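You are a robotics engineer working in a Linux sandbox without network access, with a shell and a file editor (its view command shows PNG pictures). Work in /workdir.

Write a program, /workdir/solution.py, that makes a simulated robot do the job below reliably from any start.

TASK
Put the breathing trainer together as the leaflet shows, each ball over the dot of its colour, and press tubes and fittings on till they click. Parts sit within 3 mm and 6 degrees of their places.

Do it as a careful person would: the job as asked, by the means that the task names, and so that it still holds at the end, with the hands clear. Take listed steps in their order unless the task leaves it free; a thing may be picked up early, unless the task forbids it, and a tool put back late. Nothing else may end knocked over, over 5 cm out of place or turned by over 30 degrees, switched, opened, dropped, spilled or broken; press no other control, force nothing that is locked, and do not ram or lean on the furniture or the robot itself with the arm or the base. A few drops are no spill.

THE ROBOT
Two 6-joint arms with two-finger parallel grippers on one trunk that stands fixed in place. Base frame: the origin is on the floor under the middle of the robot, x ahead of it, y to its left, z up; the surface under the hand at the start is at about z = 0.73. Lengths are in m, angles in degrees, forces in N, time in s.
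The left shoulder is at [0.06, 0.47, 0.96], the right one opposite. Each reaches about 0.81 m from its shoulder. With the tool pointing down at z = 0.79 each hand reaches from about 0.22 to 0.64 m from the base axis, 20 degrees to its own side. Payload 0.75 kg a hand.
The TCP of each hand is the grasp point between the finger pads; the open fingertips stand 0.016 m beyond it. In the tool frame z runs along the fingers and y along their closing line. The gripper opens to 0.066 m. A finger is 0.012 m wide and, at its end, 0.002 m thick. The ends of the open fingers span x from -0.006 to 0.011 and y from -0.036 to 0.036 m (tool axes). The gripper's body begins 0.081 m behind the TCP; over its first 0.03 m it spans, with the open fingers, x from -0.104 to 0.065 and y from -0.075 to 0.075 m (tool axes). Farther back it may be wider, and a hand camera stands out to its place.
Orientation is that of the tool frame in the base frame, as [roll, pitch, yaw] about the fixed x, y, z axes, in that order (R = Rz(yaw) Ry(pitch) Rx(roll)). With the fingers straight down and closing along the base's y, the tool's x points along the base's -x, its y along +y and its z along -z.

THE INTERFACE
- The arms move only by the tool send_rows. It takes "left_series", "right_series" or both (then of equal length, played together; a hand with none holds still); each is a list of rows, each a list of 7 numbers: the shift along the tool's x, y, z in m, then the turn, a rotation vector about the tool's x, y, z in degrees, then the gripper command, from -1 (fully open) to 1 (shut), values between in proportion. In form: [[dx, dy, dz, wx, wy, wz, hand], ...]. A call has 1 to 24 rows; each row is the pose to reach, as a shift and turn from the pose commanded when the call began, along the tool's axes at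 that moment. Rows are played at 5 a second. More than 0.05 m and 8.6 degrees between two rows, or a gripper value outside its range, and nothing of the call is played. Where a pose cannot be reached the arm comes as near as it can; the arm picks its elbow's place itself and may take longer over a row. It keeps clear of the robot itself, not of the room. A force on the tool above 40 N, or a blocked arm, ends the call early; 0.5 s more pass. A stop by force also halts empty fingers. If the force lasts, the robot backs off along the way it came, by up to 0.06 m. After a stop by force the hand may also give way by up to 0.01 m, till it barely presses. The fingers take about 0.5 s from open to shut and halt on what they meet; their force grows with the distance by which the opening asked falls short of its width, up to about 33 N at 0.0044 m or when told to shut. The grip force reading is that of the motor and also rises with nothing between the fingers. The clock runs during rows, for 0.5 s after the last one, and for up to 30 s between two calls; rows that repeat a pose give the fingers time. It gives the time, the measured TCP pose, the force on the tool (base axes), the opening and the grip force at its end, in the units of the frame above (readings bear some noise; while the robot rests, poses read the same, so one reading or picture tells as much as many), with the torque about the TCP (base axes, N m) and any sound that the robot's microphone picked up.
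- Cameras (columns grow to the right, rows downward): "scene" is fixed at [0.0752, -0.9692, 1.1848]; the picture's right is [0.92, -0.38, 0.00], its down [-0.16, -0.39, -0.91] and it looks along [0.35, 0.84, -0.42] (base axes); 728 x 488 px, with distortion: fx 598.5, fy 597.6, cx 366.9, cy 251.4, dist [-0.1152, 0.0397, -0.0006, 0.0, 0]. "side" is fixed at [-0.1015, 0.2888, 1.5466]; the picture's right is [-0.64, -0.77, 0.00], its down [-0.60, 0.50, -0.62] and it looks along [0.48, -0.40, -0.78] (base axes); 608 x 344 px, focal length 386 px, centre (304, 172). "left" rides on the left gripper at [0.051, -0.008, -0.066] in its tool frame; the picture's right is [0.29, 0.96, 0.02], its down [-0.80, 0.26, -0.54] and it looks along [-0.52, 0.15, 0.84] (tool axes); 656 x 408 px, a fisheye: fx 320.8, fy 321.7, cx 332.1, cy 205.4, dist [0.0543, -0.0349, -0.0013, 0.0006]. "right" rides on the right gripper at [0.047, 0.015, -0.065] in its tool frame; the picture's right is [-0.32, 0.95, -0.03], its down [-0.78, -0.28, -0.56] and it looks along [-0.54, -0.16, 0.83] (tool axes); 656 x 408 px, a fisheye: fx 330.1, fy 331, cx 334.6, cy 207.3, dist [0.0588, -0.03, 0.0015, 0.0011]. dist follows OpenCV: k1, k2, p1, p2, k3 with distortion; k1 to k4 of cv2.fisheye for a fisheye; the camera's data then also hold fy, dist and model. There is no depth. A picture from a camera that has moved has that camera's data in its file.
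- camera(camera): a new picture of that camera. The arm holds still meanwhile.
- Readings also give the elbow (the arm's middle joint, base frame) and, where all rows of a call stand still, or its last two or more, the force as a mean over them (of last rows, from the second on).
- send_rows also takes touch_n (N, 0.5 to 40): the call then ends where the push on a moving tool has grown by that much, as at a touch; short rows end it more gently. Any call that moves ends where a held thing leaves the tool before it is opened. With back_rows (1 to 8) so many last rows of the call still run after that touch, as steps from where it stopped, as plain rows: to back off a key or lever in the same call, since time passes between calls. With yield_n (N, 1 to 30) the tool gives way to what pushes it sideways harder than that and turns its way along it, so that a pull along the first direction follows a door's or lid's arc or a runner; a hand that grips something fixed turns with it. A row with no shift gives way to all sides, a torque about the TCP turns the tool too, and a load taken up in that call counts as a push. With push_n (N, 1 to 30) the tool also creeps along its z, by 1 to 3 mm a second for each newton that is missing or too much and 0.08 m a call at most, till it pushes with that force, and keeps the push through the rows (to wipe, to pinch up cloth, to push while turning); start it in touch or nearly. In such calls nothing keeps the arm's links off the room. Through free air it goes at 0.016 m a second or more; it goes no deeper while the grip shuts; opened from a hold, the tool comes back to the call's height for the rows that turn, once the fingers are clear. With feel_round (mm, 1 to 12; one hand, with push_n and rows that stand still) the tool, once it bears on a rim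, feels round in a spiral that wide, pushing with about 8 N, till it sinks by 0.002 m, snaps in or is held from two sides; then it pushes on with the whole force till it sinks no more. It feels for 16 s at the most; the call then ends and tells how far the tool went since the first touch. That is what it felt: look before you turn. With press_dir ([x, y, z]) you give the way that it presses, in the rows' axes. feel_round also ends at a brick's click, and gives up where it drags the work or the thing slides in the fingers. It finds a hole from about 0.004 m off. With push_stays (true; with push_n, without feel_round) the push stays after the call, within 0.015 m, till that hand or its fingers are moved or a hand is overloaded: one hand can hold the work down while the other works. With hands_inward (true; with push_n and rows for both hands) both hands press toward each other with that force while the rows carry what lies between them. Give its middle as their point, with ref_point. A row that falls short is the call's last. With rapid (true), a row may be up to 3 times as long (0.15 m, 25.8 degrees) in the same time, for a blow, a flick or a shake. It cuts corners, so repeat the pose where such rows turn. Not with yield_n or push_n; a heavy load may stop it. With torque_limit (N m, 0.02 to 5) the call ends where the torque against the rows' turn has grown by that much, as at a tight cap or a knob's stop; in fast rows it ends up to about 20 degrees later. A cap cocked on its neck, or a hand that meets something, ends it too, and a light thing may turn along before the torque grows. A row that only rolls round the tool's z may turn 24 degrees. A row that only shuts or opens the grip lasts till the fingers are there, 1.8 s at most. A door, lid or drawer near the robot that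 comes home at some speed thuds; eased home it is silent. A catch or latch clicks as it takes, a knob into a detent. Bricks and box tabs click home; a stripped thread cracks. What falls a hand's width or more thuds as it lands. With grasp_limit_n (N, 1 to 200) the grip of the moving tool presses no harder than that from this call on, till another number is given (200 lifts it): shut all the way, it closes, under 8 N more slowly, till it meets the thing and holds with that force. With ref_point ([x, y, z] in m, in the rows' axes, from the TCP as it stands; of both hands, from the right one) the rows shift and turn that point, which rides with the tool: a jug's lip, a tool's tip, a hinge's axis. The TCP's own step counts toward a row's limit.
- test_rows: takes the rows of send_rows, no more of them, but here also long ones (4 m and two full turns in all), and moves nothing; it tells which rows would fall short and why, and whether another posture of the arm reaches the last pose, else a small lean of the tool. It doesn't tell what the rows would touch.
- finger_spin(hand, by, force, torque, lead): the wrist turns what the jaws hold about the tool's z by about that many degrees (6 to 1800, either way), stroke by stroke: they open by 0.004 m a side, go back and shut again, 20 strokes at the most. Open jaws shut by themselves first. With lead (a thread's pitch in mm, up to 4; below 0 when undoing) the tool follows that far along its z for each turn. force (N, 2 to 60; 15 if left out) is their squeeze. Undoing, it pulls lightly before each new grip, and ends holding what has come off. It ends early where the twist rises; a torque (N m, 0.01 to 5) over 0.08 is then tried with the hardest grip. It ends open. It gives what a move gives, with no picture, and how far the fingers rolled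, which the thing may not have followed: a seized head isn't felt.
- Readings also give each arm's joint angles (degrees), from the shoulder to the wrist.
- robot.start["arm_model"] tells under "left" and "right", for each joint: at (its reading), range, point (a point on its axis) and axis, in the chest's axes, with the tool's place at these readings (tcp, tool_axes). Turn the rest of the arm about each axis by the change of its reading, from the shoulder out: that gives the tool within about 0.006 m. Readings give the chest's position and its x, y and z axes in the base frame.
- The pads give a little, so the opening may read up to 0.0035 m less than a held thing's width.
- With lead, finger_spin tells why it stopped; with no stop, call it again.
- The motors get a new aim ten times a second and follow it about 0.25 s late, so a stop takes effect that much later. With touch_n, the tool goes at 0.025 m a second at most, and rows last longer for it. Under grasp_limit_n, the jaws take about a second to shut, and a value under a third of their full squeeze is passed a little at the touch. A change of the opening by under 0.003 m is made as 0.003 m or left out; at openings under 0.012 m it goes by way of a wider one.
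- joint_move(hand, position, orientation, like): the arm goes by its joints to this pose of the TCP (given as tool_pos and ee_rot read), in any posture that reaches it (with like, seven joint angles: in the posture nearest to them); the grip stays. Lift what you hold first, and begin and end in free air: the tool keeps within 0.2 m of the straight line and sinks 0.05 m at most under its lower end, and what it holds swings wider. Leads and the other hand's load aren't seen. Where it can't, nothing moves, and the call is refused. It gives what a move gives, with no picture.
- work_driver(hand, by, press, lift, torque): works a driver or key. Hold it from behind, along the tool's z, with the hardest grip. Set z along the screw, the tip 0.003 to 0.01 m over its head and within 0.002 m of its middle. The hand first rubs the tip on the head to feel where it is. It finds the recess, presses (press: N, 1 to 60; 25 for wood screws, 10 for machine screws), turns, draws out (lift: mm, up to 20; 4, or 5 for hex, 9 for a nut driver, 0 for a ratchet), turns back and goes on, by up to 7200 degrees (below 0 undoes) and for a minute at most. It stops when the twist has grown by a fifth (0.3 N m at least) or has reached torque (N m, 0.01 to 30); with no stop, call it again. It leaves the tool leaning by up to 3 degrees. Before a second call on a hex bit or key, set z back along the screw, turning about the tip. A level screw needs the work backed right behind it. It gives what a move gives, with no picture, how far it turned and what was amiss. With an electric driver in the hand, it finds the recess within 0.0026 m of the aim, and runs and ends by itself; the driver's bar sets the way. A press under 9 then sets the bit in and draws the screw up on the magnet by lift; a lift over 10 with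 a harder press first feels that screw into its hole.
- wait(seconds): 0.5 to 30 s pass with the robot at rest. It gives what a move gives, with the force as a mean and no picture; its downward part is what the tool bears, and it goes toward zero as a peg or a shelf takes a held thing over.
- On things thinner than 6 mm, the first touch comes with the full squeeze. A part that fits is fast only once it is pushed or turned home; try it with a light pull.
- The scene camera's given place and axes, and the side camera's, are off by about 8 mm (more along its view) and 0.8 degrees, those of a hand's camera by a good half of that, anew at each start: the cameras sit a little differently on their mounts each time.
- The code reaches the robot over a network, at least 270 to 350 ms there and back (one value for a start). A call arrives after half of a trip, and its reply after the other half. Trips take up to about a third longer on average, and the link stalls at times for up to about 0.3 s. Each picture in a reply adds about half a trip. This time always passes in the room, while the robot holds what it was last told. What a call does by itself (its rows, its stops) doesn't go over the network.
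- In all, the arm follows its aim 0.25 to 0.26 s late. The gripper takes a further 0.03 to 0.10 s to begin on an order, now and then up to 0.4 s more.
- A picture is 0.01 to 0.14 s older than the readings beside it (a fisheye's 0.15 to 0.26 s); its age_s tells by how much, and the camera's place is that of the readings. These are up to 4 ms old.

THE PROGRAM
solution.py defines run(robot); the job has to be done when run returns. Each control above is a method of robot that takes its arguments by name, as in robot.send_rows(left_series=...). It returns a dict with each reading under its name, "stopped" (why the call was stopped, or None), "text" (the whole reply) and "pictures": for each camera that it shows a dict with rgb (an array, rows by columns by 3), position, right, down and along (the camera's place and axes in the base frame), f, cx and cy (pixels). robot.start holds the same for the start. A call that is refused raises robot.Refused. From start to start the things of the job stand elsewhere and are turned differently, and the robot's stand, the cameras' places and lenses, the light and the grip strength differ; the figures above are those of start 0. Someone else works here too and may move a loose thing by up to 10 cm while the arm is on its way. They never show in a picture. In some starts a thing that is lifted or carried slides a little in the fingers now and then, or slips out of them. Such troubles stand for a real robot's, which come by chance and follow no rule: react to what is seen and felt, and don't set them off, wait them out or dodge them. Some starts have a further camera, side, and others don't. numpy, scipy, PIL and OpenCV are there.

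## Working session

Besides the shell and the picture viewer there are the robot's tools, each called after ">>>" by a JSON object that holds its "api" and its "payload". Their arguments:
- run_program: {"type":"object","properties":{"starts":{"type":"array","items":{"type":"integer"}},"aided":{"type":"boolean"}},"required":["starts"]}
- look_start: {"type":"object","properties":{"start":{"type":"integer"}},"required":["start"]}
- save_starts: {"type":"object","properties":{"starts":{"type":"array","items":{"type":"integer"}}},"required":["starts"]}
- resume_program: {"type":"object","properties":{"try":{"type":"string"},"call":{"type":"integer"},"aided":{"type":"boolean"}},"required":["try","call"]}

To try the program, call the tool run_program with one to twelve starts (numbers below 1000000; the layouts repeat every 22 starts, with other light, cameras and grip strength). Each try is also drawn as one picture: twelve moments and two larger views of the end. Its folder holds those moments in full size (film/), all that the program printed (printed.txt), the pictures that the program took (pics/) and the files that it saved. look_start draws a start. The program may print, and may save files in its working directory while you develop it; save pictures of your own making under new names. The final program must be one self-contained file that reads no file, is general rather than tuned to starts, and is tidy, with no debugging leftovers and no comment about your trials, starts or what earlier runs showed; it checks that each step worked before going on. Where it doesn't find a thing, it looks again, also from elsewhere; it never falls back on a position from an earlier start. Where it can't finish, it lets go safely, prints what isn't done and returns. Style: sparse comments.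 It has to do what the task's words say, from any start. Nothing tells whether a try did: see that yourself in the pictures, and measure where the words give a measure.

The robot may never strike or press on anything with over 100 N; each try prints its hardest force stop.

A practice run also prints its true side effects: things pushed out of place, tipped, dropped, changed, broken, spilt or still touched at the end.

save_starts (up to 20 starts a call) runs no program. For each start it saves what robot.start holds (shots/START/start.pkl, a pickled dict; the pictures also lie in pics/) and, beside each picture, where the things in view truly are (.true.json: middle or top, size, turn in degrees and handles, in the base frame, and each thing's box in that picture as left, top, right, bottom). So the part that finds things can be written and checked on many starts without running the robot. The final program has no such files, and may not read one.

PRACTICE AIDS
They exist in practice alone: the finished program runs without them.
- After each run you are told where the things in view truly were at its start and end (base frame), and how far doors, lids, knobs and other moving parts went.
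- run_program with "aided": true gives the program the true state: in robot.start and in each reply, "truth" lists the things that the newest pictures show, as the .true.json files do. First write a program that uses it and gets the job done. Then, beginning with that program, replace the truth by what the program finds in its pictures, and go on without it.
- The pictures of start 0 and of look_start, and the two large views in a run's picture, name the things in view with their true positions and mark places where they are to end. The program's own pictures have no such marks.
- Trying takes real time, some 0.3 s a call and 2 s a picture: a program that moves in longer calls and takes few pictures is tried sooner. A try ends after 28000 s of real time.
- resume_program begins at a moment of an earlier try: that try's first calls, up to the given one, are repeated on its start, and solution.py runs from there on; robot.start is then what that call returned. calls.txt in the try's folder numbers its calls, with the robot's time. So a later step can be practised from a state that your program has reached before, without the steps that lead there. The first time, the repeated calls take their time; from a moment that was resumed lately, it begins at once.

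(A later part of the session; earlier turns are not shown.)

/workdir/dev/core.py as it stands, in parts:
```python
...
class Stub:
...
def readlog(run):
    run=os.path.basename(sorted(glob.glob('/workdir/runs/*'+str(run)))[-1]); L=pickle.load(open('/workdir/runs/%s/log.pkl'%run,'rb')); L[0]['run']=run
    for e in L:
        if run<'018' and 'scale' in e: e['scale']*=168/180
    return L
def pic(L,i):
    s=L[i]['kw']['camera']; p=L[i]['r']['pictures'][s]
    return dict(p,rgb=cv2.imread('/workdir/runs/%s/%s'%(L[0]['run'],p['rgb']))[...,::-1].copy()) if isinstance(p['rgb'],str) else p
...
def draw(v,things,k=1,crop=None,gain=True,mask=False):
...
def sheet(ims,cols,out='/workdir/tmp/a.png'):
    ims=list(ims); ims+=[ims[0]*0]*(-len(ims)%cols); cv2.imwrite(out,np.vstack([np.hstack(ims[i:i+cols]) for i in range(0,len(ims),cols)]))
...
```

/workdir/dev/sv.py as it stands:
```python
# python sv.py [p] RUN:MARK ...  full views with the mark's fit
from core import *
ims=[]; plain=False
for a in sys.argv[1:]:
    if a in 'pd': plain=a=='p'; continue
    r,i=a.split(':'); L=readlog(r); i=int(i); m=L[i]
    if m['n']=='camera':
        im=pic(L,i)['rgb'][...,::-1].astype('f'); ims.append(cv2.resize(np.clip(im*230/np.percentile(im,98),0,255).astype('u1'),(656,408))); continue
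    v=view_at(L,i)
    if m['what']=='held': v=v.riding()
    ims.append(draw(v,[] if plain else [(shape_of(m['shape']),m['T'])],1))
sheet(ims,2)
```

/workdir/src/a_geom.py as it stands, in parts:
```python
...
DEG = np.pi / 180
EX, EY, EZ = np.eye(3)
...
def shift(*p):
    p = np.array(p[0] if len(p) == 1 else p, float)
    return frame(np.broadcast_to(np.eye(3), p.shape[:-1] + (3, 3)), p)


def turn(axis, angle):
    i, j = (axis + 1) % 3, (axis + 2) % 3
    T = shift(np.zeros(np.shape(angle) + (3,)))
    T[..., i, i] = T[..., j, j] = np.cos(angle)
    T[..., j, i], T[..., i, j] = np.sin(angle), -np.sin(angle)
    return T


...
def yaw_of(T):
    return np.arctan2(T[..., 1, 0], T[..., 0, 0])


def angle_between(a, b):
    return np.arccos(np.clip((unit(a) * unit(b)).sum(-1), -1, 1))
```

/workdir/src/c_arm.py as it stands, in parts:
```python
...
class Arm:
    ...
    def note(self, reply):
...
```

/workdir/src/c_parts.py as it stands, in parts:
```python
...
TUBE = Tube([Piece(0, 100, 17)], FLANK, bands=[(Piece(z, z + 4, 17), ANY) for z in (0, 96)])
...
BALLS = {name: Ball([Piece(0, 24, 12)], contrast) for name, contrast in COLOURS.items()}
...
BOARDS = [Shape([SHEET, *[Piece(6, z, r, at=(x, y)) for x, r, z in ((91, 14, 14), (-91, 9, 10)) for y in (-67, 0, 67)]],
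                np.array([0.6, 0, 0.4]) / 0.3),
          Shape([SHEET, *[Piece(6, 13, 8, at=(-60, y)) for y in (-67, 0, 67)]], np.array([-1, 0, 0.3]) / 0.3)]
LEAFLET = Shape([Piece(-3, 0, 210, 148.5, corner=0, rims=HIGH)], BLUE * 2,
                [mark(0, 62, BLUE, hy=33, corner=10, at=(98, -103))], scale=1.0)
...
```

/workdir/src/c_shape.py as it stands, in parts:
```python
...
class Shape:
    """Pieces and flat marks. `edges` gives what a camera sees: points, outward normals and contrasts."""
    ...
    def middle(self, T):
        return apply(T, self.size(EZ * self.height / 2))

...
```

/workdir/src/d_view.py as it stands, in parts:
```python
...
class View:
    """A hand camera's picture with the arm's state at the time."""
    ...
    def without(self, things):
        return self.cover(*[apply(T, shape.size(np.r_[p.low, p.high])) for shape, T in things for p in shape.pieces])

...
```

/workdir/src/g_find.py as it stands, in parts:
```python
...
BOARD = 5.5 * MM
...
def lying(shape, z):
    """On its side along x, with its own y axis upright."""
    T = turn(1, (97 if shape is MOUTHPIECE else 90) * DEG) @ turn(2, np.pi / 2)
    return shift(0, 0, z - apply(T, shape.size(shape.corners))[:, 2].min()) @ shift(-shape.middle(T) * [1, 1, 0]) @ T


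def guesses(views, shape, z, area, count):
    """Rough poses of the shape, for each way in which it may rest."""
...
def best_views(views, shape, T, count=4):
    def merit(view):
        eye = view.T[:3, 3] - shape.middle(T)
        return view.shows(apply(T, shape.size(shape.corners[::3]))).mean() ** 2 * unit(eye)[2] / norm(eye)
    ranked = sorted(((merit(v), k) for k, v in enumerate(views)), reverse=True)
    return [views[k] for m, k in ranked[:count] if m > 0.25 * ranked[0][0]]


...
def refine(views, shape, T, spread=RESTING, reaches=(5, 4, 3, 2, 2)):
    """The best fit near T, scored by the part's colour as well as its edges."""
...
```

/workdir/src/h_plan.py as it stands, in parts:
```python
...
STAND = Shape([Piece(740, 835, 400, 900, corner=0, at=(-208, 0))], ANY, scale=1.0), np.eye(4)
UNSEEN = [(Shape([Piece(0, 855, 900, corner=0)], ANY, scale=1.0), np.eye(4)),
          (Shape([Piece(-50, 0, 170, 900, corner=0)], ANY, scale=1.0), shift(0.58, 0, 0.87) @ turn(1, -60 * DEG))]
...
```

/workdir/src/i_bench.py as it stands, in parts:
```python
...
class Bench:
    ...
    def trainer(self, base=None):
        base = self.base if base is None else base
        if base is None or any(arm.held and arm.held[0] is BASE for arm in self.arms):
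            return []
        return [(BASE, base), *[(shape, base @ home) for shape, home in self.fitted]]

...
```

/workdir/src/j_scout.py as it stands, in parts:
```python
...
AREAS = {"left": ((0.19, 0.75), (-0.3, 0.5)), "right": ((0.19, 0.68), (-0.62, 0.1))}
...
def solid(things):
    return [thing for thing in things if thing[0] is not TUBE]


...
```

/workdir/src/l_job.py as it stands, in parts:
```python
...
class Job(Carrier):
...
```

View /workdir/tmp/a.png

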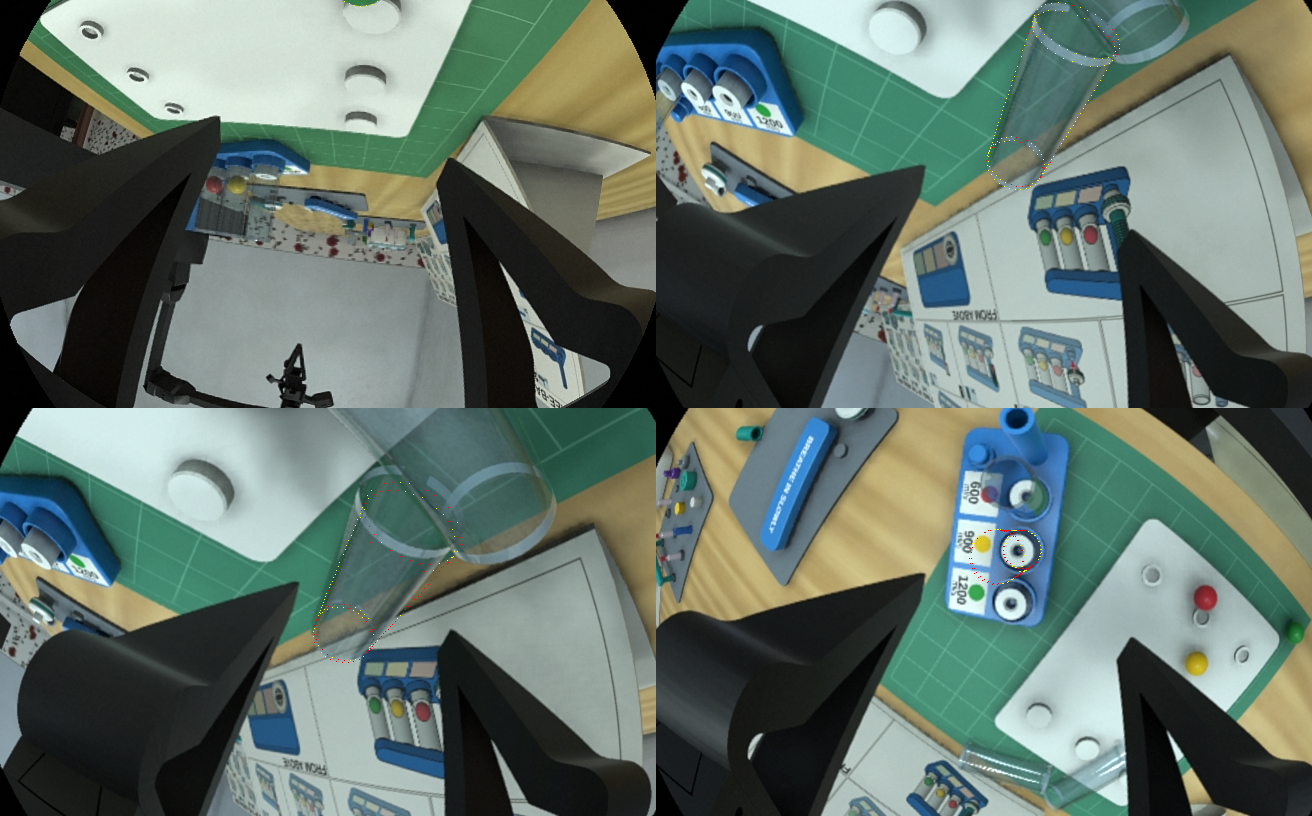

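```bash
cd /workdir/dev && python rep.py 223 sight,stock,truth,choose,home 280 540 | cut -c1-420;  python rep.py 224 marks,truth,calls 340 465; python sv.py 223:305 223:353 223:432 223:480
```

```text
284   TRUTH send_rows seat(421,-17,771) t0 y-68
286   TRUTH send_rows seat(423,-19,767) t1 y-68
287   TRUTH send_rows seat(422,-17,764) t1 y-68
288   TRUTH send_rows base(407,-78,785) t0 y60 seat(379,-90,757) t0 y-10 seat(421,-15,761) t1 y-68
289   TRUTH send_rows seat(421,-16,757) t1 y-69
297 home l SEAT 0.64 65.0 [-0.9  0.4 -0.6] [-0.2 -0.1  0. ] 
299 choose 0.6
305 sight l TUBE -0.00 128.0 [ 1.1 -2.2 -0.1] [-2.3 -0.8 -0.3] TUBE(556,136,785) t2 y0
306 attempt tube for the red ball 1 the part is no longer there ['fetch', 'pick', 'sight_part']
317 home l TUBE 0.28 194.0 [-0.1  0.4  0.3] [-0.  -0.4  0. ] 
322 home l TUBE 0.24 194.0 [-0.1 -0.3  0.6] [0.2 0.1 0. ] 
327 home l TUBE 0.15 194.0 [0.1 0.1 0.2] [ 0.1 -0.1  0. ] 
332 home l TUBE 0.28 194.0 [-0.2  0.5 -0.4] [-0.3 -1.   0. ] 
348 stock MOUTHPIECE(377,-246,739) t96 y22; HEAD(533,-301,746) t0 y106; NECK(435,-461,742) t97 y-113; FILTER(394,-379,753) t1 y3; yellow(360,63,746) t0 y0; red(410,236,742) t0 y0; green(331,136,740) t0 y0; TUBE(645,212,745) t89 y86; TUBE(450,136,751) t89 y10; TUBE(554,138,782) t0 y0
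349 choose 0.6
353 sight l TUBE -0.00 194.0 [ 2.7 -0.3 -0. ] [ 0.8 -2.7 -0.3] TUBE(557,138,782) t2 y0
354 attempt tube for the red ball 2 the part is no longer there ['fetch', 'pick', 'sight_part']
365 home l TUBE 0.31 194.0 [-0.1  0.2  0.5] [0.2 0.1 0. ] 
384 attempt tube for the red ball 3 it stands in its place but does not click []
396 home l TUBE 0.29 194.0 [-0.5  0.2  0.6] [ 0.2 -0.7  0. ] 
401 home l TUBE 0.22 194.0 [ 0.2 -0.1  0.7] [ 0.5 -0.1 -0. ] 
406 home l TUBE 0.21 194.0 [-0.4 -0.8  0.2] [ 0.7  0.5 -0. ] 
411 home l TUBE 0.28 194.0 [-0.3  0.6 -0.5] [-0.1 -0.9  0. ] 
427 stock MOUTHPIECE(377,-246,739) t96 y22; HEAD(533,-301,746) t0 y106; NECK(435,-461,742) t97 y-113; FILTER(394,-379,753) t1 y3; yellow(361,64,745) t0 y0; red(410,237,742) t0 y0; green(332,136,742) t0 y0; TUBE(644,212,745) t89 y87; TUBE(450,136,750) t89 y10; TUBE(555,139,782) t0 y0
428 choose 0.6
432 sight l TUBE -0.00 194.0 [-1.2 -0.   1.3] [-0.   1.9 -1.8] TUBE(554,139,784) t1 y-1
433 attempt tube for the red ball 4 the part is no longer there ['fetch', 'pick', 'sight_part']
444 home l TUBE 0.30 194.0 [-0.1  0.3  0.5] [ 0.1 -0.1  0. ] 
449 home l TUBE 0.20 194.0 [ 0.3  0.5 -0.4] [-0.2  0.1  0. ] 
454 home l TUBE 0.17 194.0 [0.4 0.2 0.6] [ 0.2 -0.3  0. ] 
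459 home l TUBE 0.27 194.0 [-0.1  0.4 -0.2] [-0.4 -0.7  0. ] 
475 stock MOUTHPIECE(377,-246,739) t96 y22; HEAD(533,-301,746) t0 y106; NECK(435,-461,742) t97 y-113; FILTER(394,-379,753) t1 y3; yellow(361,64,745) t0 y0; red(410,237,742) t0 y0; green(332,136,743) t0 y0; TUBE(644,212,745) t89 y87; TUBE(450,136,751) t89 y11; TUBE(555,139,785) t0 y0
476 choose 0.6
480 sight l TUBE -0.00 194.0 [0.7 2.9 0. ] [0.4 0.9 0.5] TUBE(556,141,785) t0 y0
481 attempt tube for the red ball 5 the part is no longer there ['fetch', 'pick', 'sight_part']
492 home l TUBE 0.30 194.0 [0.  0.2 0.4] [ 0.1  0.4 -0. ] 
497 home l TUBE 0.23 194.0 [ 0.4 -0.1  0.6] [ 0.3  0.3 -0. ] 
502 home l TUBE 0.21 194.0 [-0.  -0.6  0.6] [ 0.5  0.2 -0. ] 
507 home l TUBE 0.26 194.0 [-0.4  0.7 -0.2] [-0.1 -0.7 -0. ] 
523 stock MOUTHPIECE(377,-246,739) t96 y22; HEAD(533,-301,746) t0 y106; NECK(435,-461,742) t97 y-113; FILTER(394,-379,753) t1 y3; yellow(360,64,746) t0 y0; red(410,236,741) t0 y0; green(332,136,743) t0 y0; TUBE(644,212,746) t89 y87; TUBE(450,136,751) t89 y11; TUBE(555,139,783) t0 y0
524 choose 0.6
528 sight l TUBE -0.00 194.0 [-0.7  2.9 -0.6] [ 2.6 -0.   1.3] TUBE(554,142,782) t2 y1
529 attempt tube for the red ball 6 the part is no longer there ['fetch', 'pick', 'sight_part']
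540 home l TUBE 0.32 194.0 [-0.1 -0.1  0.7] [ 0.3 -0.1  0. ] 
340 base l BASE 0.66 269.0 [-0.3 -1.1 -1.6] [ 0.1  0.  -0.2] 
341 joint l TUBE [-0.5 -0.2 -0.1] [ 0.1  0.  -0.1] 35/177
342   TRUTH send_rows tube(401,11,832) t14 y-30
342    send_rows l (414,32,850) gap 31.1 [ 0.3 -0.4  1.7] 
345 held l TUBE 0.20 (np.float64(179.0), 0, np.float64(0.27)) [-0.1 -0.1  0.8] [ 0.  0. -0.] 
346 base l BASE 0.65 269.0 [-0.4  0.2 -0.1] [ 0.2 -0.2  0. ] 
347    joint_move r (426,-91,845) gap 65.9 [-4.5 -1.2  2.2] 
350 base r BASE 0.81 251.0 [-0.4 -0.1 -0.3] [-0.1  0.1 -0.6] 
351 joint l TUBE [-0.6  0.3  0. ] [ 1.2 -1.   0.2] 45/174 27/139
352   TRUTH send_rows tube(399,9,826) t13 y-30
352    send_rows l (412,30,844) gap 31.1 [-4.6  2.6  1.4] 
353    send_rows l (413,30,843) gap 31.1 [-3.3  3.3  1.7] 
354    send_rows l (413,30,843) gap 31.1 [-4.5  3.   2.1] 
355 peck 0 TUBE [-0.7 -0.6 25. ] lean 47
356    send_rows l (415,29,843) gap 30.7 [-3.1  2.7  5. ] 
357   TRUTH send_rows tube(402,9,825) t9 y-28
357    send_rows l (416,31,842) gap 30.3 [-1.6  1.1  4.1] 
358    send_rows l (416,31,842) gap 30.3 [-0.2  1.1  7.5] 
359   TRUTH send_rows tube(401,9,825) t5 y-27
359    send_rows l (416,32,841) gap 30.3 [0.6 0.4 4.4] 
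360    send_rows l (416,31,841) gap 30.3 [-1.1  3.1  7.7] 
361 stuck 0 TUBE [ 2.3 -0.1 22.5] lean 47
362   TRUTH send_rows tube(400,8,833) t5 y-27
362    send_rows l (414,31,849) gap 30.0 [ 0.8 -1.  -1.8] 
365 held l TUBE 0.23 (np.float64(179.0), 0, np.float64(0.21)) [1.1 0.9 0.9] [-1.1  0.7 -0.2] 
366 base l BASE 0.64 266.0 [-0.9 -0.7  0. ] [ 0.1 -0.4  0.3] 
369 base r BASE 0.82 246.0 [-0.1  0.3 -0.2] [-0.1  0.1 -0.6] 
370    joint_move r (462,-81,912) gap 65.9 [ 1.6  0.5 -2.5] 
371    joint_move r (472,-87,814) gap 65.9 [-4.4 -1.9  1.7] 
374 base r BASE 0.85 290.0 [0.5 0.1 0.6] [-0.1  0.1 -0.6] 
375 joint l TUBE [-0.9 -0.1  0.2] [ 0.3 -0.4 -0.2] 50/181 25/139 28/160
376   TRUTH send_rows tube(402,11,828) t7 y-26
376    send_rows l (416,33,844) gap 30.0 [ 4.9 -3.9 -3.1] 
377    send_rows l (414,33,842) gap 30.0 [-0.5  1.2  1.1] 
378    send_rows l (415,32,842) gap 30.0 [-3.4  2.9  1.4] 
379 peck 1 TUBE [ 0.9  0.6 23.2] lean 46
380    send_rows l (415,30,841) gap 30.0 [-3.5  3.7  6.6] 
381    send_rows l (416,32,841) gap 30.0 [-1.8  1.9  3.8] 
382    send_rows l (417,31,840) gap 30.0 [-0.2  1.4  8. ] 
383    send_rows l (415,32,840) gap 30.0 [ 1.  -0.2  3.7] 
384    send_rows l (415,31,839) gap 30.0 [-1.8  2.1  8.8] 
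385 stuck 1 TUBE [ 0.6 -0.6 21.1] lean 47
386   TRUTH send_rows tube(399,7,837) t3 y-26
386    send_rows l (414,30,852) gap 30.0 [ 2.9 -1.9 -2.9] 
389 held l TUBE 0.35 (np.float64(181.0), 0, np.float64(0.45)) [-0.   0.2 -0.4] [-0.5 -0.4 -0.4] 
390 base l BASE 0.67 272.0 [-0.2 -0.   0.7] [ 0.1 -0.2  0.1] 
393 base r BASE 0.84 289.0 [0.3 0.1 0.3] [-0.1  0.2 -0.5] 
394 joint l TUBE [-0.7 -0.1  0.6] [ 0.1 -0.2  0.2] 67/181 31/157
395   TRUTH send_rows tube(400,7,827) t3 y-27
395    send_rows l (414,30,842) gap 30.0 [-5.4  2.5  0.7] 
396    send_rows l (415,30,842) gap 30.0 [-4.1  2.3  0. ] 
397    send_rows l (415,30,842) gap 30.0 [-3.1  1.4  0.7] 
398 peck 2 TUBE [-1.2 -1.5 23.5] lean 47
399   TRUTH send_rows tube(401,6,824) t3 y-26
399    send_rows l (416,29,840) gap 30.0 [0.8 0.6 5.7] 
400    send_rows l (416,30,839) gap 30.0 [-2.   1.2  3.7] 
401    send_rows l (417,30,839) gap 30.0 [-0.5  1.2  6.7] 
402    send_rows l (417,31,838) gap 29.6 [0.1 1.5 5.9] 
403    send_rows l (417,30,838) gap 29.6 [-1.9  1.3  7.4] 
404 stuck 2 TUBE [ 0.5 -1.9 20.6] lean 47
405   TRUTH send_rows tube(402,5,835) t2 y-26
405    send_rows l (417,29,850) gap 29.6 [ 2.4 -2.2 -2.9] 
408 held l TUBE 0.36 (np.float64(178.0), 0, np.float64(0.37)) [ 0.1 -0.3 -0.8] [-0.  -0.4 -0.3] 
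409 base l BASE 0.66 273.0 [-0.2 -0.1  0.3] [ 0.2 -0.3  0.2] 
412 base r BASE 0.84 289.0 [ 0.1 -0.   0.4] [-0.1  0.1 -0.6] 
413 joint l TUBE [-0.6 -0.1  0.5] [ 0.2 -0.6  0.3] 71/177 40/156
414   TRUTH send_rows tube(397,9,828) t2 y-27
414    send_rows l (412,33,843) gap 29.6 [ 0.  -0.2  0.4] 
415    send_rows l (412,32,842) gap 29.6 [-1.8  0.9  1.6] 
416    send_rows l (413,32,841) gap 29.6 [-1.3  2.6  0.6] 
417 peck 3 TUBE [-0.3 -0.4 23.8] lean 47
418   TRUTH send_rows tube(398,8,824) t2 y-27
418    send_rows l (413,31,839) gap 29.6 [-2.4  2.4  4.3] 
419    send_rows l (414,32,838) gap 29.6 [-2.6  1.1  3.7] 
420    send_rows l (414,31,838) gap 29.6 [-0.7  2.   7.2] 
421    send_rows l (414,32,838) gap 29.6 [-1.   1.8  4.8] 
422    send_rows l (414,31,838) gap 29.6 [1.  0.5 8. ] 
423 stuck 3 TUBE [ 0.4 -1.9 21.1] lean 48
424    send_rows l (413,31,849) gap 29.6 [ 1.7 -1.8 -2.8] 
427 held l TUBE 0.33 (np.float64(178.0), 0, np.float64(0.43)) [0.5 0.1 0.6] [-0.5  0.3 -0.5] 
428 base l BASE 0.68 267.0 [-0.6 -0.   0.3] [ 0.1 -0.3  0.2] 
431 base r BASE 0.83 290.0 [ 0.2 -0.2  0.2] [-0.1  0.1 -0.6] 
432 joint l TUBE [-0.7 -0.2  0.1] [ 0.5 -0.5  0.1] 67/178 41/157
433    send_rows l (414,31,842) gap 29.6 [ 0.  -0.8  1.2] 
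434    send_rows l (413,30,840) gap 29.6 [-4.7  3.7  1.6] 
435    send_rows l (414,30,841) gap 29.2 [ 6.  -2.8 -2.2] 
436 peck 4 TUBE [ 0.5  0.4 23.2] lean 47
437    send_rows l (414,29,839) gap 29.2 [-5.3  3.8  6.5] 
438    send_rows l (413,30,838) gap 29.2 [-3.1  2.2  3.1] 
439   TRUTH send_rows tube(398,4,824) t2 y-26
439    send_rows l (413,28,838) gap 29.2 [-1.4  2.   6.4] 
440    send_rows l (413,29,838) gap 29.2 [-0.9  0.3  3.6] 
441    send_rows l (414,28,838) gap 29.2 [-2.5  2.6  7.7] 
442 stuck 4 TUBE [-0.  -2.  20.9] lean 48
443   TRUTH send_rows tube(398,4,835) t1 y-26
443    send_rows l (413,28,850) gap 29.2 [ 3.  -1.5 -3.5] 
446 held l TUBE 0.38 (np.float64(178.0), 0, np.float64(0.42)) [0.2 0.3 0.1] [-0.5 -0.8 -0.2] 
447 base l BASE 0.67 264.0 [-0.8 -0.6 -0.1] [ 0.1 -0.3  0.1] 
450 base r BASE 0.83 291.0 [0.5 0.2 0.5] [-0.   0.1 -0.5] 
451 joint l TUBE [-0.7 -0.3  0.3] [ 0.2 -0.7  0.3] 73/177 44/159
452    send_rows l (415,32,842) gap 29.2 [ 0.8 -0.4  1.7] 
453    send_rows l (415,32,842) gap 29.2 [ 5.2 -4.4 -3.4] 
454    send_rows l (414,33,839) gap 29.2 [-0.5  0.   0.9] 
455 peck 5 TUBE [-1.6 -0.4 22.5] lean 48
456    send_rows l (416,31,838) gap 29.2 [-4.6  3.9  5.9] 
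457    send_rows l (416,32,838) gap 29.2 [-2.   1.4  6.3] 
458    send_rows l (416,31,838) gap 29.2 [0.  0.4 7.8] 
459   TRUTH send_rows tube(279,-197,752) t90 y53
459    send_rows l (416,30,836) gap 0.0 [ 0.7 -0.2 -1.1] 
459 STOPPED stopped in row 16 (left hand): the held thing left the tool; the commanded pose is now the
460 attempt tube for the yellow ball 1 the part slipped out of the fingers ['insert', 'sink', 'sway', 'play', 'check_grip']
461   TRUTH joint_move tube(651,-249,72) t90 y-89
461    joint_move r (379,-535,1089) gap 65.9 [ 4.2 -0.8  2.1] thud
461 HEARD thud
462    joint_move l (399,31,965) gap 0.0 [ 1.2 -0.5 -1.8] 
463    send_rows l (399,32,967) gap 65.9 [ 0.3 -1.3 -2.1] 
```

View /workdir/tmp/a.png

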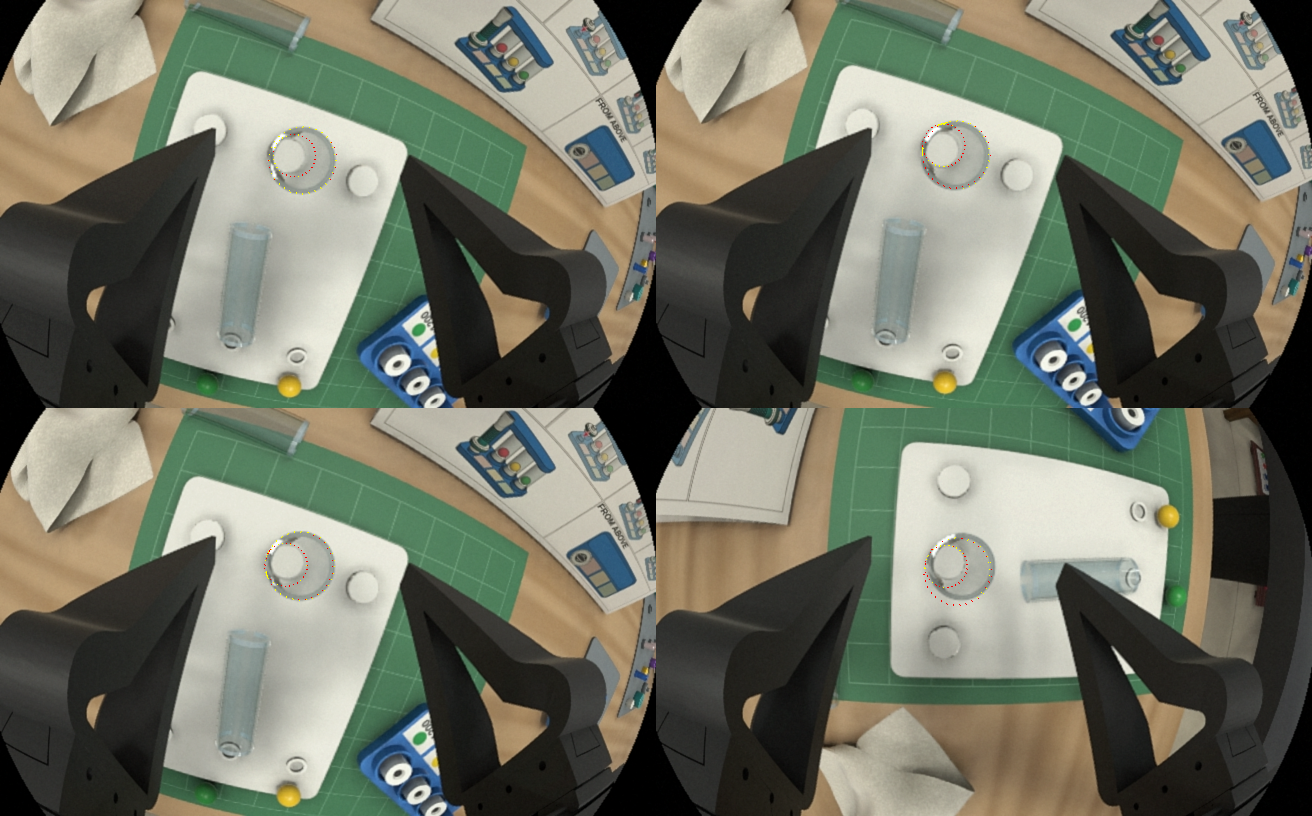

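```bash
cd /workdir/dev && python rep.py 224 marks,truth,calls 308 342; python sv.py 224:319 224:324 224:333 224:339 224:345 p 224:349 2>&1 | tail -3
```

```text
308 let 0 TUBE [-0.3 -0.6 -1.7] lean 59
309    send_rows l (370,-2,836) gap 38.9 [ 0.9 -0.9  0.7] 
310    send_rows l (368,-1,907) gap 38.9 [ 1.2 -0.4 -1.9] 
311 attempt tube for the yellow ball 0 None 
312 choose 3.1
313    joint_move r (380,-535,1089) gap 65.9 [ 4.1 -1.   1.6] 
314    joint_move l (463,83,901) gap 38.9 [ 1.1 -0.6 -1.9] 
315    joint_move l (590,182,832) gap 38.9 [-5.   2.8  0.8] 
316    send_rows l (591,182,832) gap 65.9 [-0.4  0.2  0.5] 
319 sight l TUBE 0.44 158.0 [-0.6  0.5  1.2] [-0.4  0.3 -0.4] TUBE(601,183,753) t86 y-133
320    send_rows l (591,181,831) gap 48.8 [ 1.7 -1.5  0.7] 
321    send_rows l (589,183,795) gap 48.8 [-0.6 -0.4  1.3] 
324 sight l TUBE 0.39 194.0 [-0.3 -0.3  0.1] [-0.1  0.1 -0. ] TUBE(600,183,753) t85 y-133
325    send_rows l (590,182,780) gap 48.8 [-1.6  1.8  1.1] 
326    send_rows l (589,183,778) gap 48.8 [-4.1  4.2  1.7] 
327    send_rows l (598,184,775) gap 49.2 [-2.9  4.   9.2] 
328 down [ 9.3  0.7 11.9] lean 30
329   TRUTH send_rows tube(607,176,755) t86 y-55 tube(620,103,752) t90 y10
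329    send_rows l (598,184,774) gap 31.8 [-1.   2.   6.9] 
330 shut 31.8
331   TRUTH send_rows tube(606,174,824) t86 y-52
331    send_rows l (596,182,843) gap 31.1 [ 1.3 -2.1 -2.4] 
334 held l TUBE 0.21 (np.float64(175.0), 1, np.float64(0.09)) [5.5 0.  3. ] [-0.1 13.7 -0.1] 
335   TRUTH joint_move tube(504,92,888) t53 y-39
335    joint_move l (503,107,909) gap 31.1 [ 5.8 -4.3 -2.2] 
336   TRUTH joint_move tube(401,12,863) t14 y-30
336    joint_move l (413,33,881) gap 31.1 [ 0.2 -0.4  1. ] 
339 held l TUBE 0.20 (np.float64(178.0), 0, np.float64(0.22)) [-0.1  0.2  0.1] [-0.2  0.1  0. ] 
340 base l BASE 0.66 269.0 [-0.3 -1.1 -1.6] [ 0.1  0.  -0.2] 
341 joint l TUBE [-0.5 -0.2 -0.1] [ 0.1  0.  -0.1] 35/177
342   TRUTH send_rows tube(401,11,832) t14 y-30
342    send_rows l (414,32,850) gap 31.1 [ 0.3 -0.4  1.7] 
```

```bash
cd /workdir/dev && python rep.py 224 truth,stock 0 330 | grep -i tube | cut -c1-900; python sv.py 224:319 224:324 224:334 224:339 224:345 224:349 2>&1 | tail -3
```

```text
0   TRUTH start base(431,-66,793) t0 y54 seat(483,190,752) t0 y-20 red(337,112,753) t0 y-126 seat(373,309,746) t0 y-69 yellow(411,236,753) t0 y169 seat(432,107,752) t0 y-37 green(344,202,753) t0 y-4 tube(557,279,758) t90 y172 tube(599,185,755) t86 y-40 tube(620,109,752) t90 y12 head(454,-412,752) t6 y28 filter(446,-243,760) t0 y-7 neck(356,-275,752) t91 y56 mouthpiece(312,-312,748) t106 y-120 board(438,189,742) t0 y-85 board(467,-305,742) t0 y-107
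59 stock MOUTHPIECE(309,-312,743) t103 y149; HEAD(450,-414,745) t4 y27; NECK(354,-275,747) t90 y142; FILTER(444,-245,756) t1 y-2; yellow(413,236,750) t0 y0; green(345,202,751) t0 y0; SEAT(376,309,744) t0 y0; red(338,112,750) t0 y0; SEAT(434,106,749) t0 y1; SEAT(485,189,749) t0 y0; TUBE(601,183,752) t93 y47; TUBE(560,277,755) t90 y84
270   TRUTH send_rows tube(557,280,827) t90 y176
275   TRUTH joint_move tube(495,111,844) t112 y23
276   TRUTH joint_move tube(360,-16,871) t179 y48
282   TRUTH send_rows tube(357,-16,836) t180 y48
292   TRUTH send_rows tube(358,-14,830) t180 y48
296   TRUTH send_rows tube(358,-14,822) t180 y48
297   TRUTH send_rows tube(357,-14,815) t180 y48
298   TRUTH send_rows tube(359,-14,809) t180 y48
299   TRUTH send_rows tube(359,-14,804) t179 y48
329   TRUTH send_rows tube(607,176,755) t86 y-55 tube(620,103,752) t90 y10
```

View /workdir/tmp/a.png

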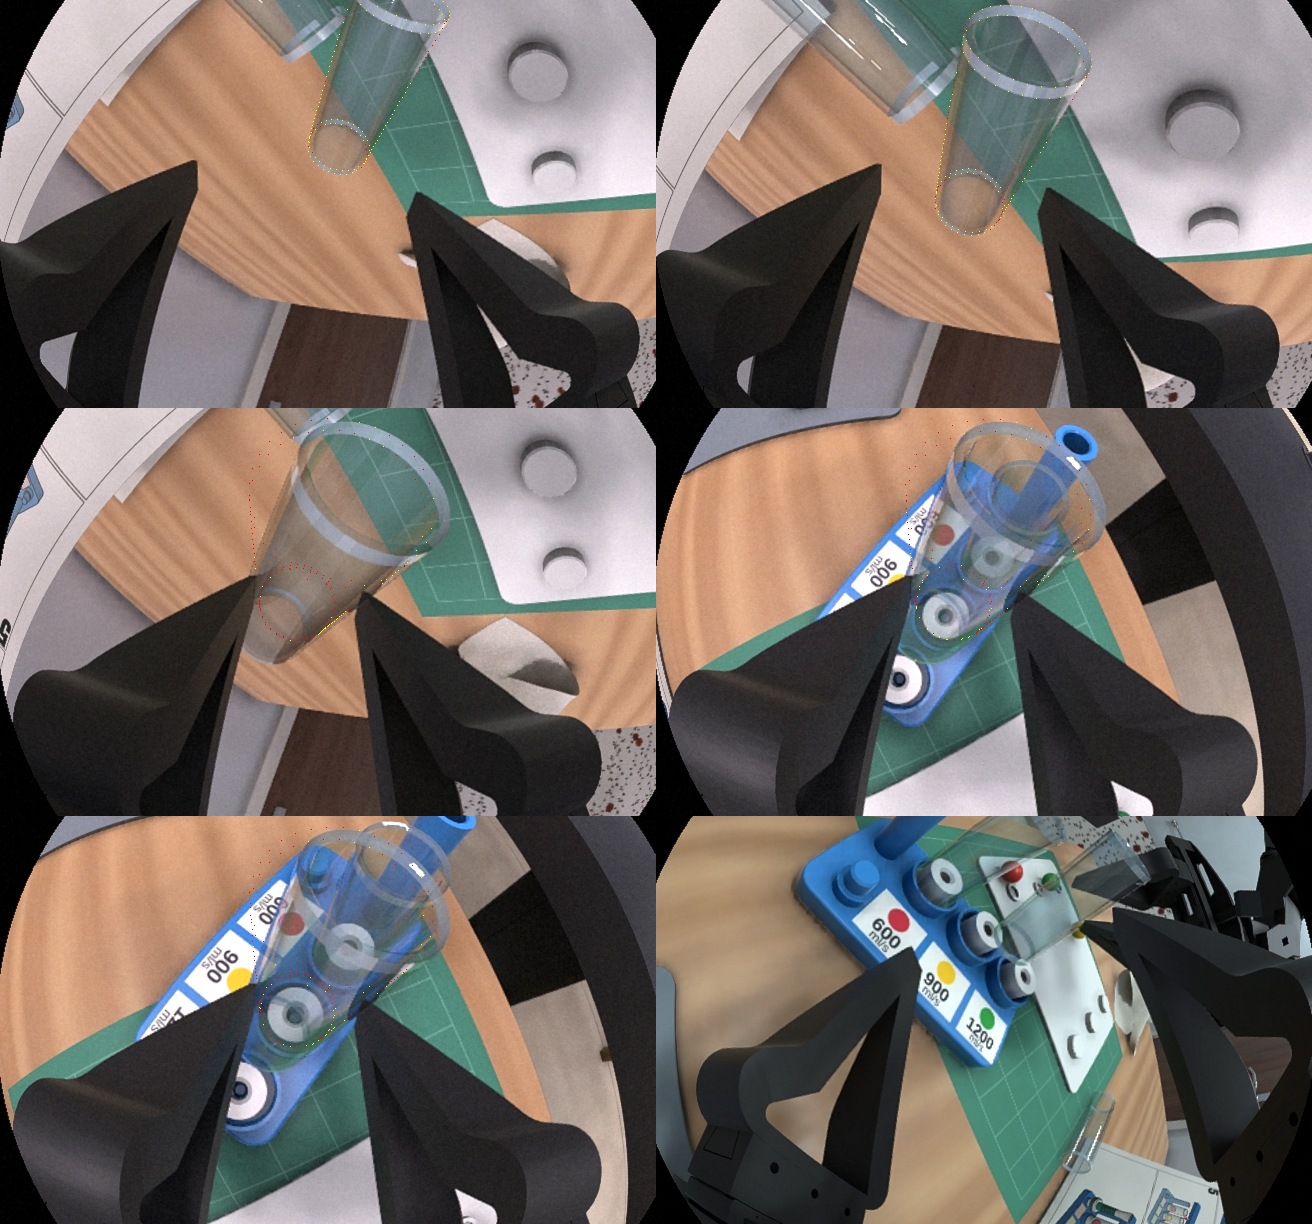

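```bash
cd /workdir/dev && cat >> core.py <<'E'
def mark_(*a,**k): pass
_SH={'B0':BOARDS[0],'B1':BOARDS[1],'U0':UNSEEN[0][0],'U1':UNSEEN[1][0]}
def shape_of(n): return BALLS.get(n) or _SH.get(n) or globals()[n]
def name_of(shape): return next((k for k,v in [*_SH.items(),*BALLS.items(),*globals().items()] if v is shape and k not in('shape','sh','s')),None)
def job_at(L,i):
    """a Job in the state of mark i (survey or attempt)"""
    m=L[i]; j=Job(Stub(L[0]['r'])); Shape.scale,j.table,j.base=m['scale'],m['table'],m['base']
    for k in m['things']: j.__dict__[k]=[(shape_of(s),T) for s,T in m['things'][k]]
    k=i
    while 't' not in L[k].get('r',{}) or L[k]['n']=='camera': k-=1
    for a,d in zip(j.arms,m['arms']): a.note(L[k]['r']); a.__dict__.update(d); a.held=a.held and (shape_of(a.held[0]),a.held[1])
    return j
def views_in(L,j,lo,hi):
    out=[]
    for i in range(lo,hi):
        e=L[i]
        if e['n']=='camera' and e['kw']['camera'] in('left','right'):
            a=j.arms[e['kw']['camera']=='right']; v=View(pic(L,i),a); v.i=v.index=i; v.truth=e['r'].get('truth'); out.append(v)
        elif 't' in e.get('r',{}):
            for a in j.arms: a.note(e['r'])
    return out
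def marks(L,*what): return [i for i,e in enumerate(L) if e['n']=='mark' and e['what'] in what]
def mm(p): return '(%s)'%','.join('%.0f'%(1000*a) for a in p)
def told(sh,T): return '%s%s t%d y%d'%(name_of(sh),mm(sh.middle(T)),angle_between(T[:3,2],EZ)/DEG,(yaw_of(T) if T[2,2]>.7 else np.arctan2(T[1,2],T[0,2]))/DEG)
E
cat > t15.py <<'E'
from core import *
L=readlog('018_start224'); j=job_at(L,60); V=[v for v in views_in(L,j,1,58) if v.arm.side=='left']
screens = [STAND, *[t for t in j.fixtures if t[0] is LEAFLET], *solid(j.trainer())]
V=[v.without(screens).without(solid(j.loose)) for v in V]
for T in guesses(V,TUBE,j.table+BOARD/2,AREAS['left'],12):
    near=best_views(V,TUBE,T)
    if near:
        f=refine(near,TUBE,T); print(told(TUBE,T),'->',told(TUBE,f.T),'%.2f'%f.score,len(near))
T=shift(.621,.107,0)@turn(2,102*DEG)@lying(TUBE,j.table); near=best_views(V,TUBE,T); f=refine(near,TUBE,T); print(told(TUBE,f.T),f.score,[v.i for v in near])
sheet([draw(v,[(TUBE,f.T)],mask=True) for v in near],2)
E
python t15.py
```

```text
TUBE(607,189,753) t90 y48 -> TUBE(601,183,752) t93 y47 0.74 4
TUBE(562,279,753) t90 y84 -> TUBE(560,277,755) t90 y84 0.73 4
TUBE(559,258,753) t90 y84 -> TUBE(560,266,754) t91 y83 0.50 4
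TUBE(232,174,753) t90 y90 -> TUBE(227,175,753) t90 y90 0.21 2
TUBE(619,399,753) t90 y108 -> TUBE(621,402,753) t83 y106 0.11 2
TUBE(610,159,753) t90 y96 -> TUBE(613,150,748) t90 y100 0.42 4
TUBE(610,105,753) t90 y84 -> TUBE(609,105,753) t90 y84 0.31 4
TUBE(571,498,753) t90 y72 -> TUBE(568,486,754) t88 y69 0.19 2
TUBE(535,429,753) t90 y66 -> TUBE(531,423,750) t89 y66 0.35 3
TUBE(235,-42,753) t90 y102 -> TUBE(229,-33,746) t87 y90 0.21 2
TUBE(229,210,753) t90 y96 -> TUBE(227,211,753) t91 y91 0.18 2
TUBE(229,282,753) t90 y90 -> TUBE(226,277,754) t89 y90 0.07 2
TUBE(604,186,753) t90 y48 -> TUBE(601,183,752) t93 y47 0.74 4
TUBE(560,274,753) t90 y84 -> TUBE(560,277,755) t90 y84 0.73 4
TUBE(296,170,753) t90 y90 -> TUBE(297,162,751) t86 y89 0.20 2
TUBE(296,152,753) t90 y90 -> TUBE(297,148,752) t90 y90 0.19 3
TUBE(296,246,753) t90 y90 -> TUBE(296,237,751) t91 y90 0.10 2
TUBE(296,230,753) t90 y90 -> TUBE(297,231,753) t90 y90 0.11 2
TUBE(296,218,753) t90 y90 -> TUBE(296,227,752) t91 y90 0.07 2
TUBE(520,406,753) t90 y66 -> TUBE(518,404,752) t89 y65 0.25 3
TUBE(512,336,753) t90 y84 -> TUBE(513,339,751) t94 y85 -0.13 3
TUBE(590,216,753) t90 y144 -> TUBE(587,221,750) t91 y147 0.27 4
TUBE(296,200,753) t90 y90 -> TUBE(297,209,752) t89 y90 0.07 2
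TUBE(600,226,753) t90 y137 -> TUBE(598,229,750) t87 y137 0.18 4
TUBE(274,204,785) t0 y0 -> TUBE(268,209,785) t6 y0 -0.08 2
TUBE(516,282,785) t0 y0 -> TUBE(517,275,786) t1 y0 0.15 4
TUBE(532,178,785) t0 y0 -> TUBE(528,187,788) t4 y0 0.09 4
TUBE(320,260,785) t0 y0 -> TUBE(317,260,786) t0 y0 0.00 2
TUBE(248,50,785) t0 y0 -> TUBE(248,55,785) t3 y0 0.10 2
TUBE(556,464,785) t0 y0 -> TUBE(559,467,786) t1 y0 0.21 2
TUBE(582,150,785) t0 y0 -> TUBE(590,149,782) t2 y0 0.17 4
TUBE(306,284,785) t0 y0 -> TUBE(308,291,785) t4 y0 0.11 2
TUBE(586,124,785) t0 y0 -> TUBE(594,125,784) t1 y0 -0.15 4
TUBE(516,172,785) t0 y0 -> TUBE(517,172,785) t1 y0 0.09 4
TUBE(476,282,785) t0 y0 -> TUBE(473,290,785) t6 y0 0.12 4
TUBE(514,254,785) t0 y0 -> TUBE(521,261,786) t4 y0 0.16 4
TUBE(620,106,749) t90 y100 0.7063034238329214 [15, 12, 24, 18]
```

View /workdir/tmp/a.png

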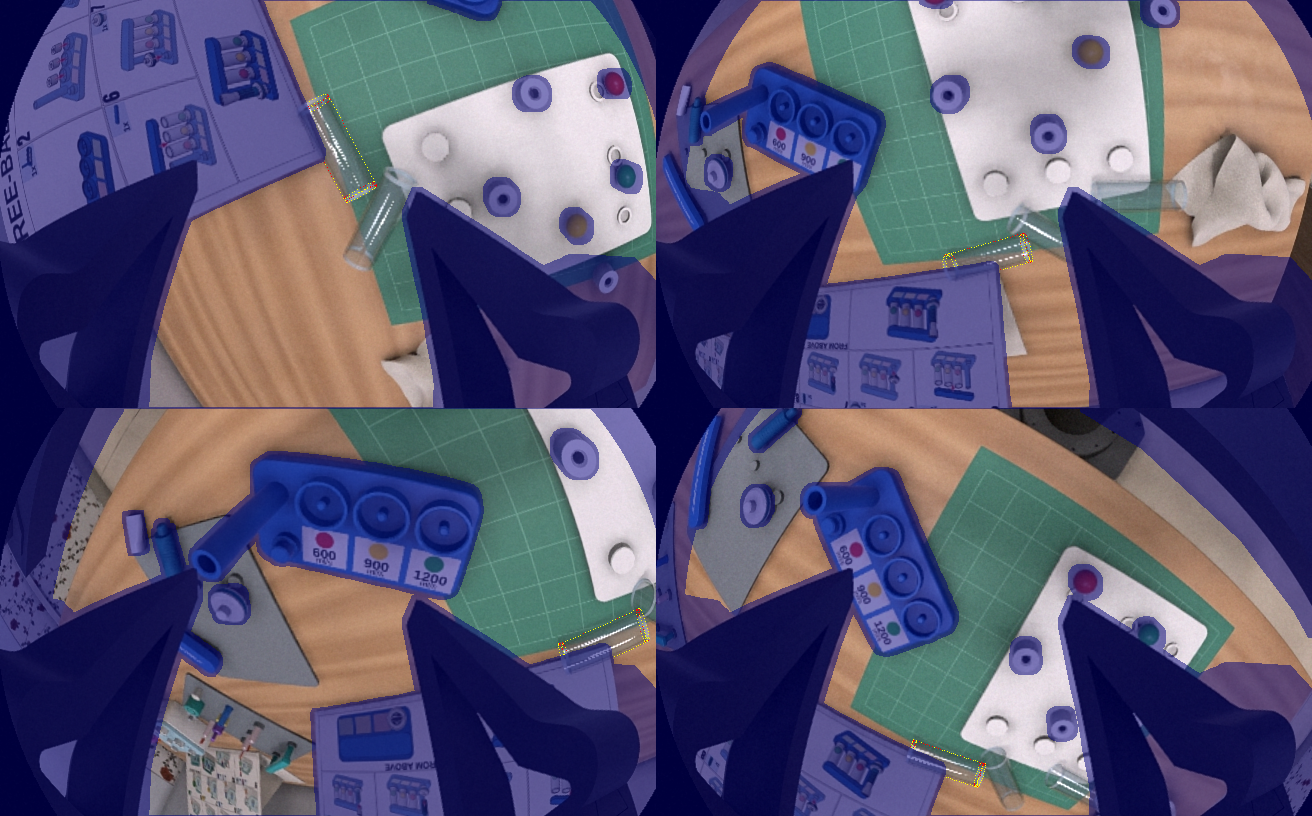

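```bash
cd /workdir/dev && cat t12.py; ls ../runs/009_start110 ../runs/009_start110/mine | head -30; du -sh ../runs; df -h /workdir | tail -1
```

```text
from core import *
from multiprocessing import Pool
cv2.setNumThreads(1)
AREAS = {"left": ((0.19, 0.75), (-0.3, 0.5)), "right": ((0.19, 0.68), (-0.62, 0.1))}
def one(run):
    arms,views,L,table,B=prepared(run); vs=[v.without([(BASE,B)]) for v in views]; t0=time.time()
    X=find_fixtures(vs,table); vs=[v.without([t for t in X if t[0] is LEAFLET]+[STAND]) for v in vs]; F=[]
    for side in ('right','left'): F+=find_parts([v for v in vs if v.arm.side==side],STOCK[side],table,AREAS[side],[(BASE,B)]+F)
    out=run[-3:]+' n%d'%len(F)
    for nm,sh in KINDS.items():
        tr=truths(L,nm); out+=' |'
        for T in [T for s,T in F if s is sh]:
            near=best_views([v for v in vs if (v.arm.side=='right')==(sh in STOCK['right'])],sh,T); f=refine(near,sh,T); t=min(tr,key=lambda t:norm(sh.middle(T)-t['centre'])); e=norm(sh.middle(T)-t['centre'])*1e3
            tilt=angle_between(T[:3,2],EZ)/DEG; dt=abs(tilt-t['tilt']) if sh is not TUBE else abs(abs(tilt-90)-abs(t['tilt']-90))
            out+=' %d'%(100*f.score)+('E%d'%e if e>11 else '')+('T%d/%d'%(tilt,t['tilt']) if (dt>5 or 10<t['tilt']<40) and not isinstance(sh,Ball) else '')
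            if sh is HEAD: out+=' %s %.1f/%.1f'%(np.cos(t['yaw']*DEG-np.arctan2(T[1,0],T[0,0]))>0,legibility(near,T),legibility(near,T@turn(2,np.pi)))
    return out+' %s t%.0f'%(''.join(n[0] for n in colour_order(best_views(views,BASE,B),apply(B,BASE.size(np.c_[DOTS,[PLATE]*3])))),time.time()-t0)
for r in Pool(2).map(one,['009_start%d'%s for s in range(110,121)]): print(r)
../runs/009_start110:
cal.pkl
calls.txt
film.png
log.pkl
printed.txt
solution.py
1.1G	../runs
/dev/vda        252G  2.7G   79G   4% /ls: cannot access '../runs/009_start110/mine': No such file or directory
```

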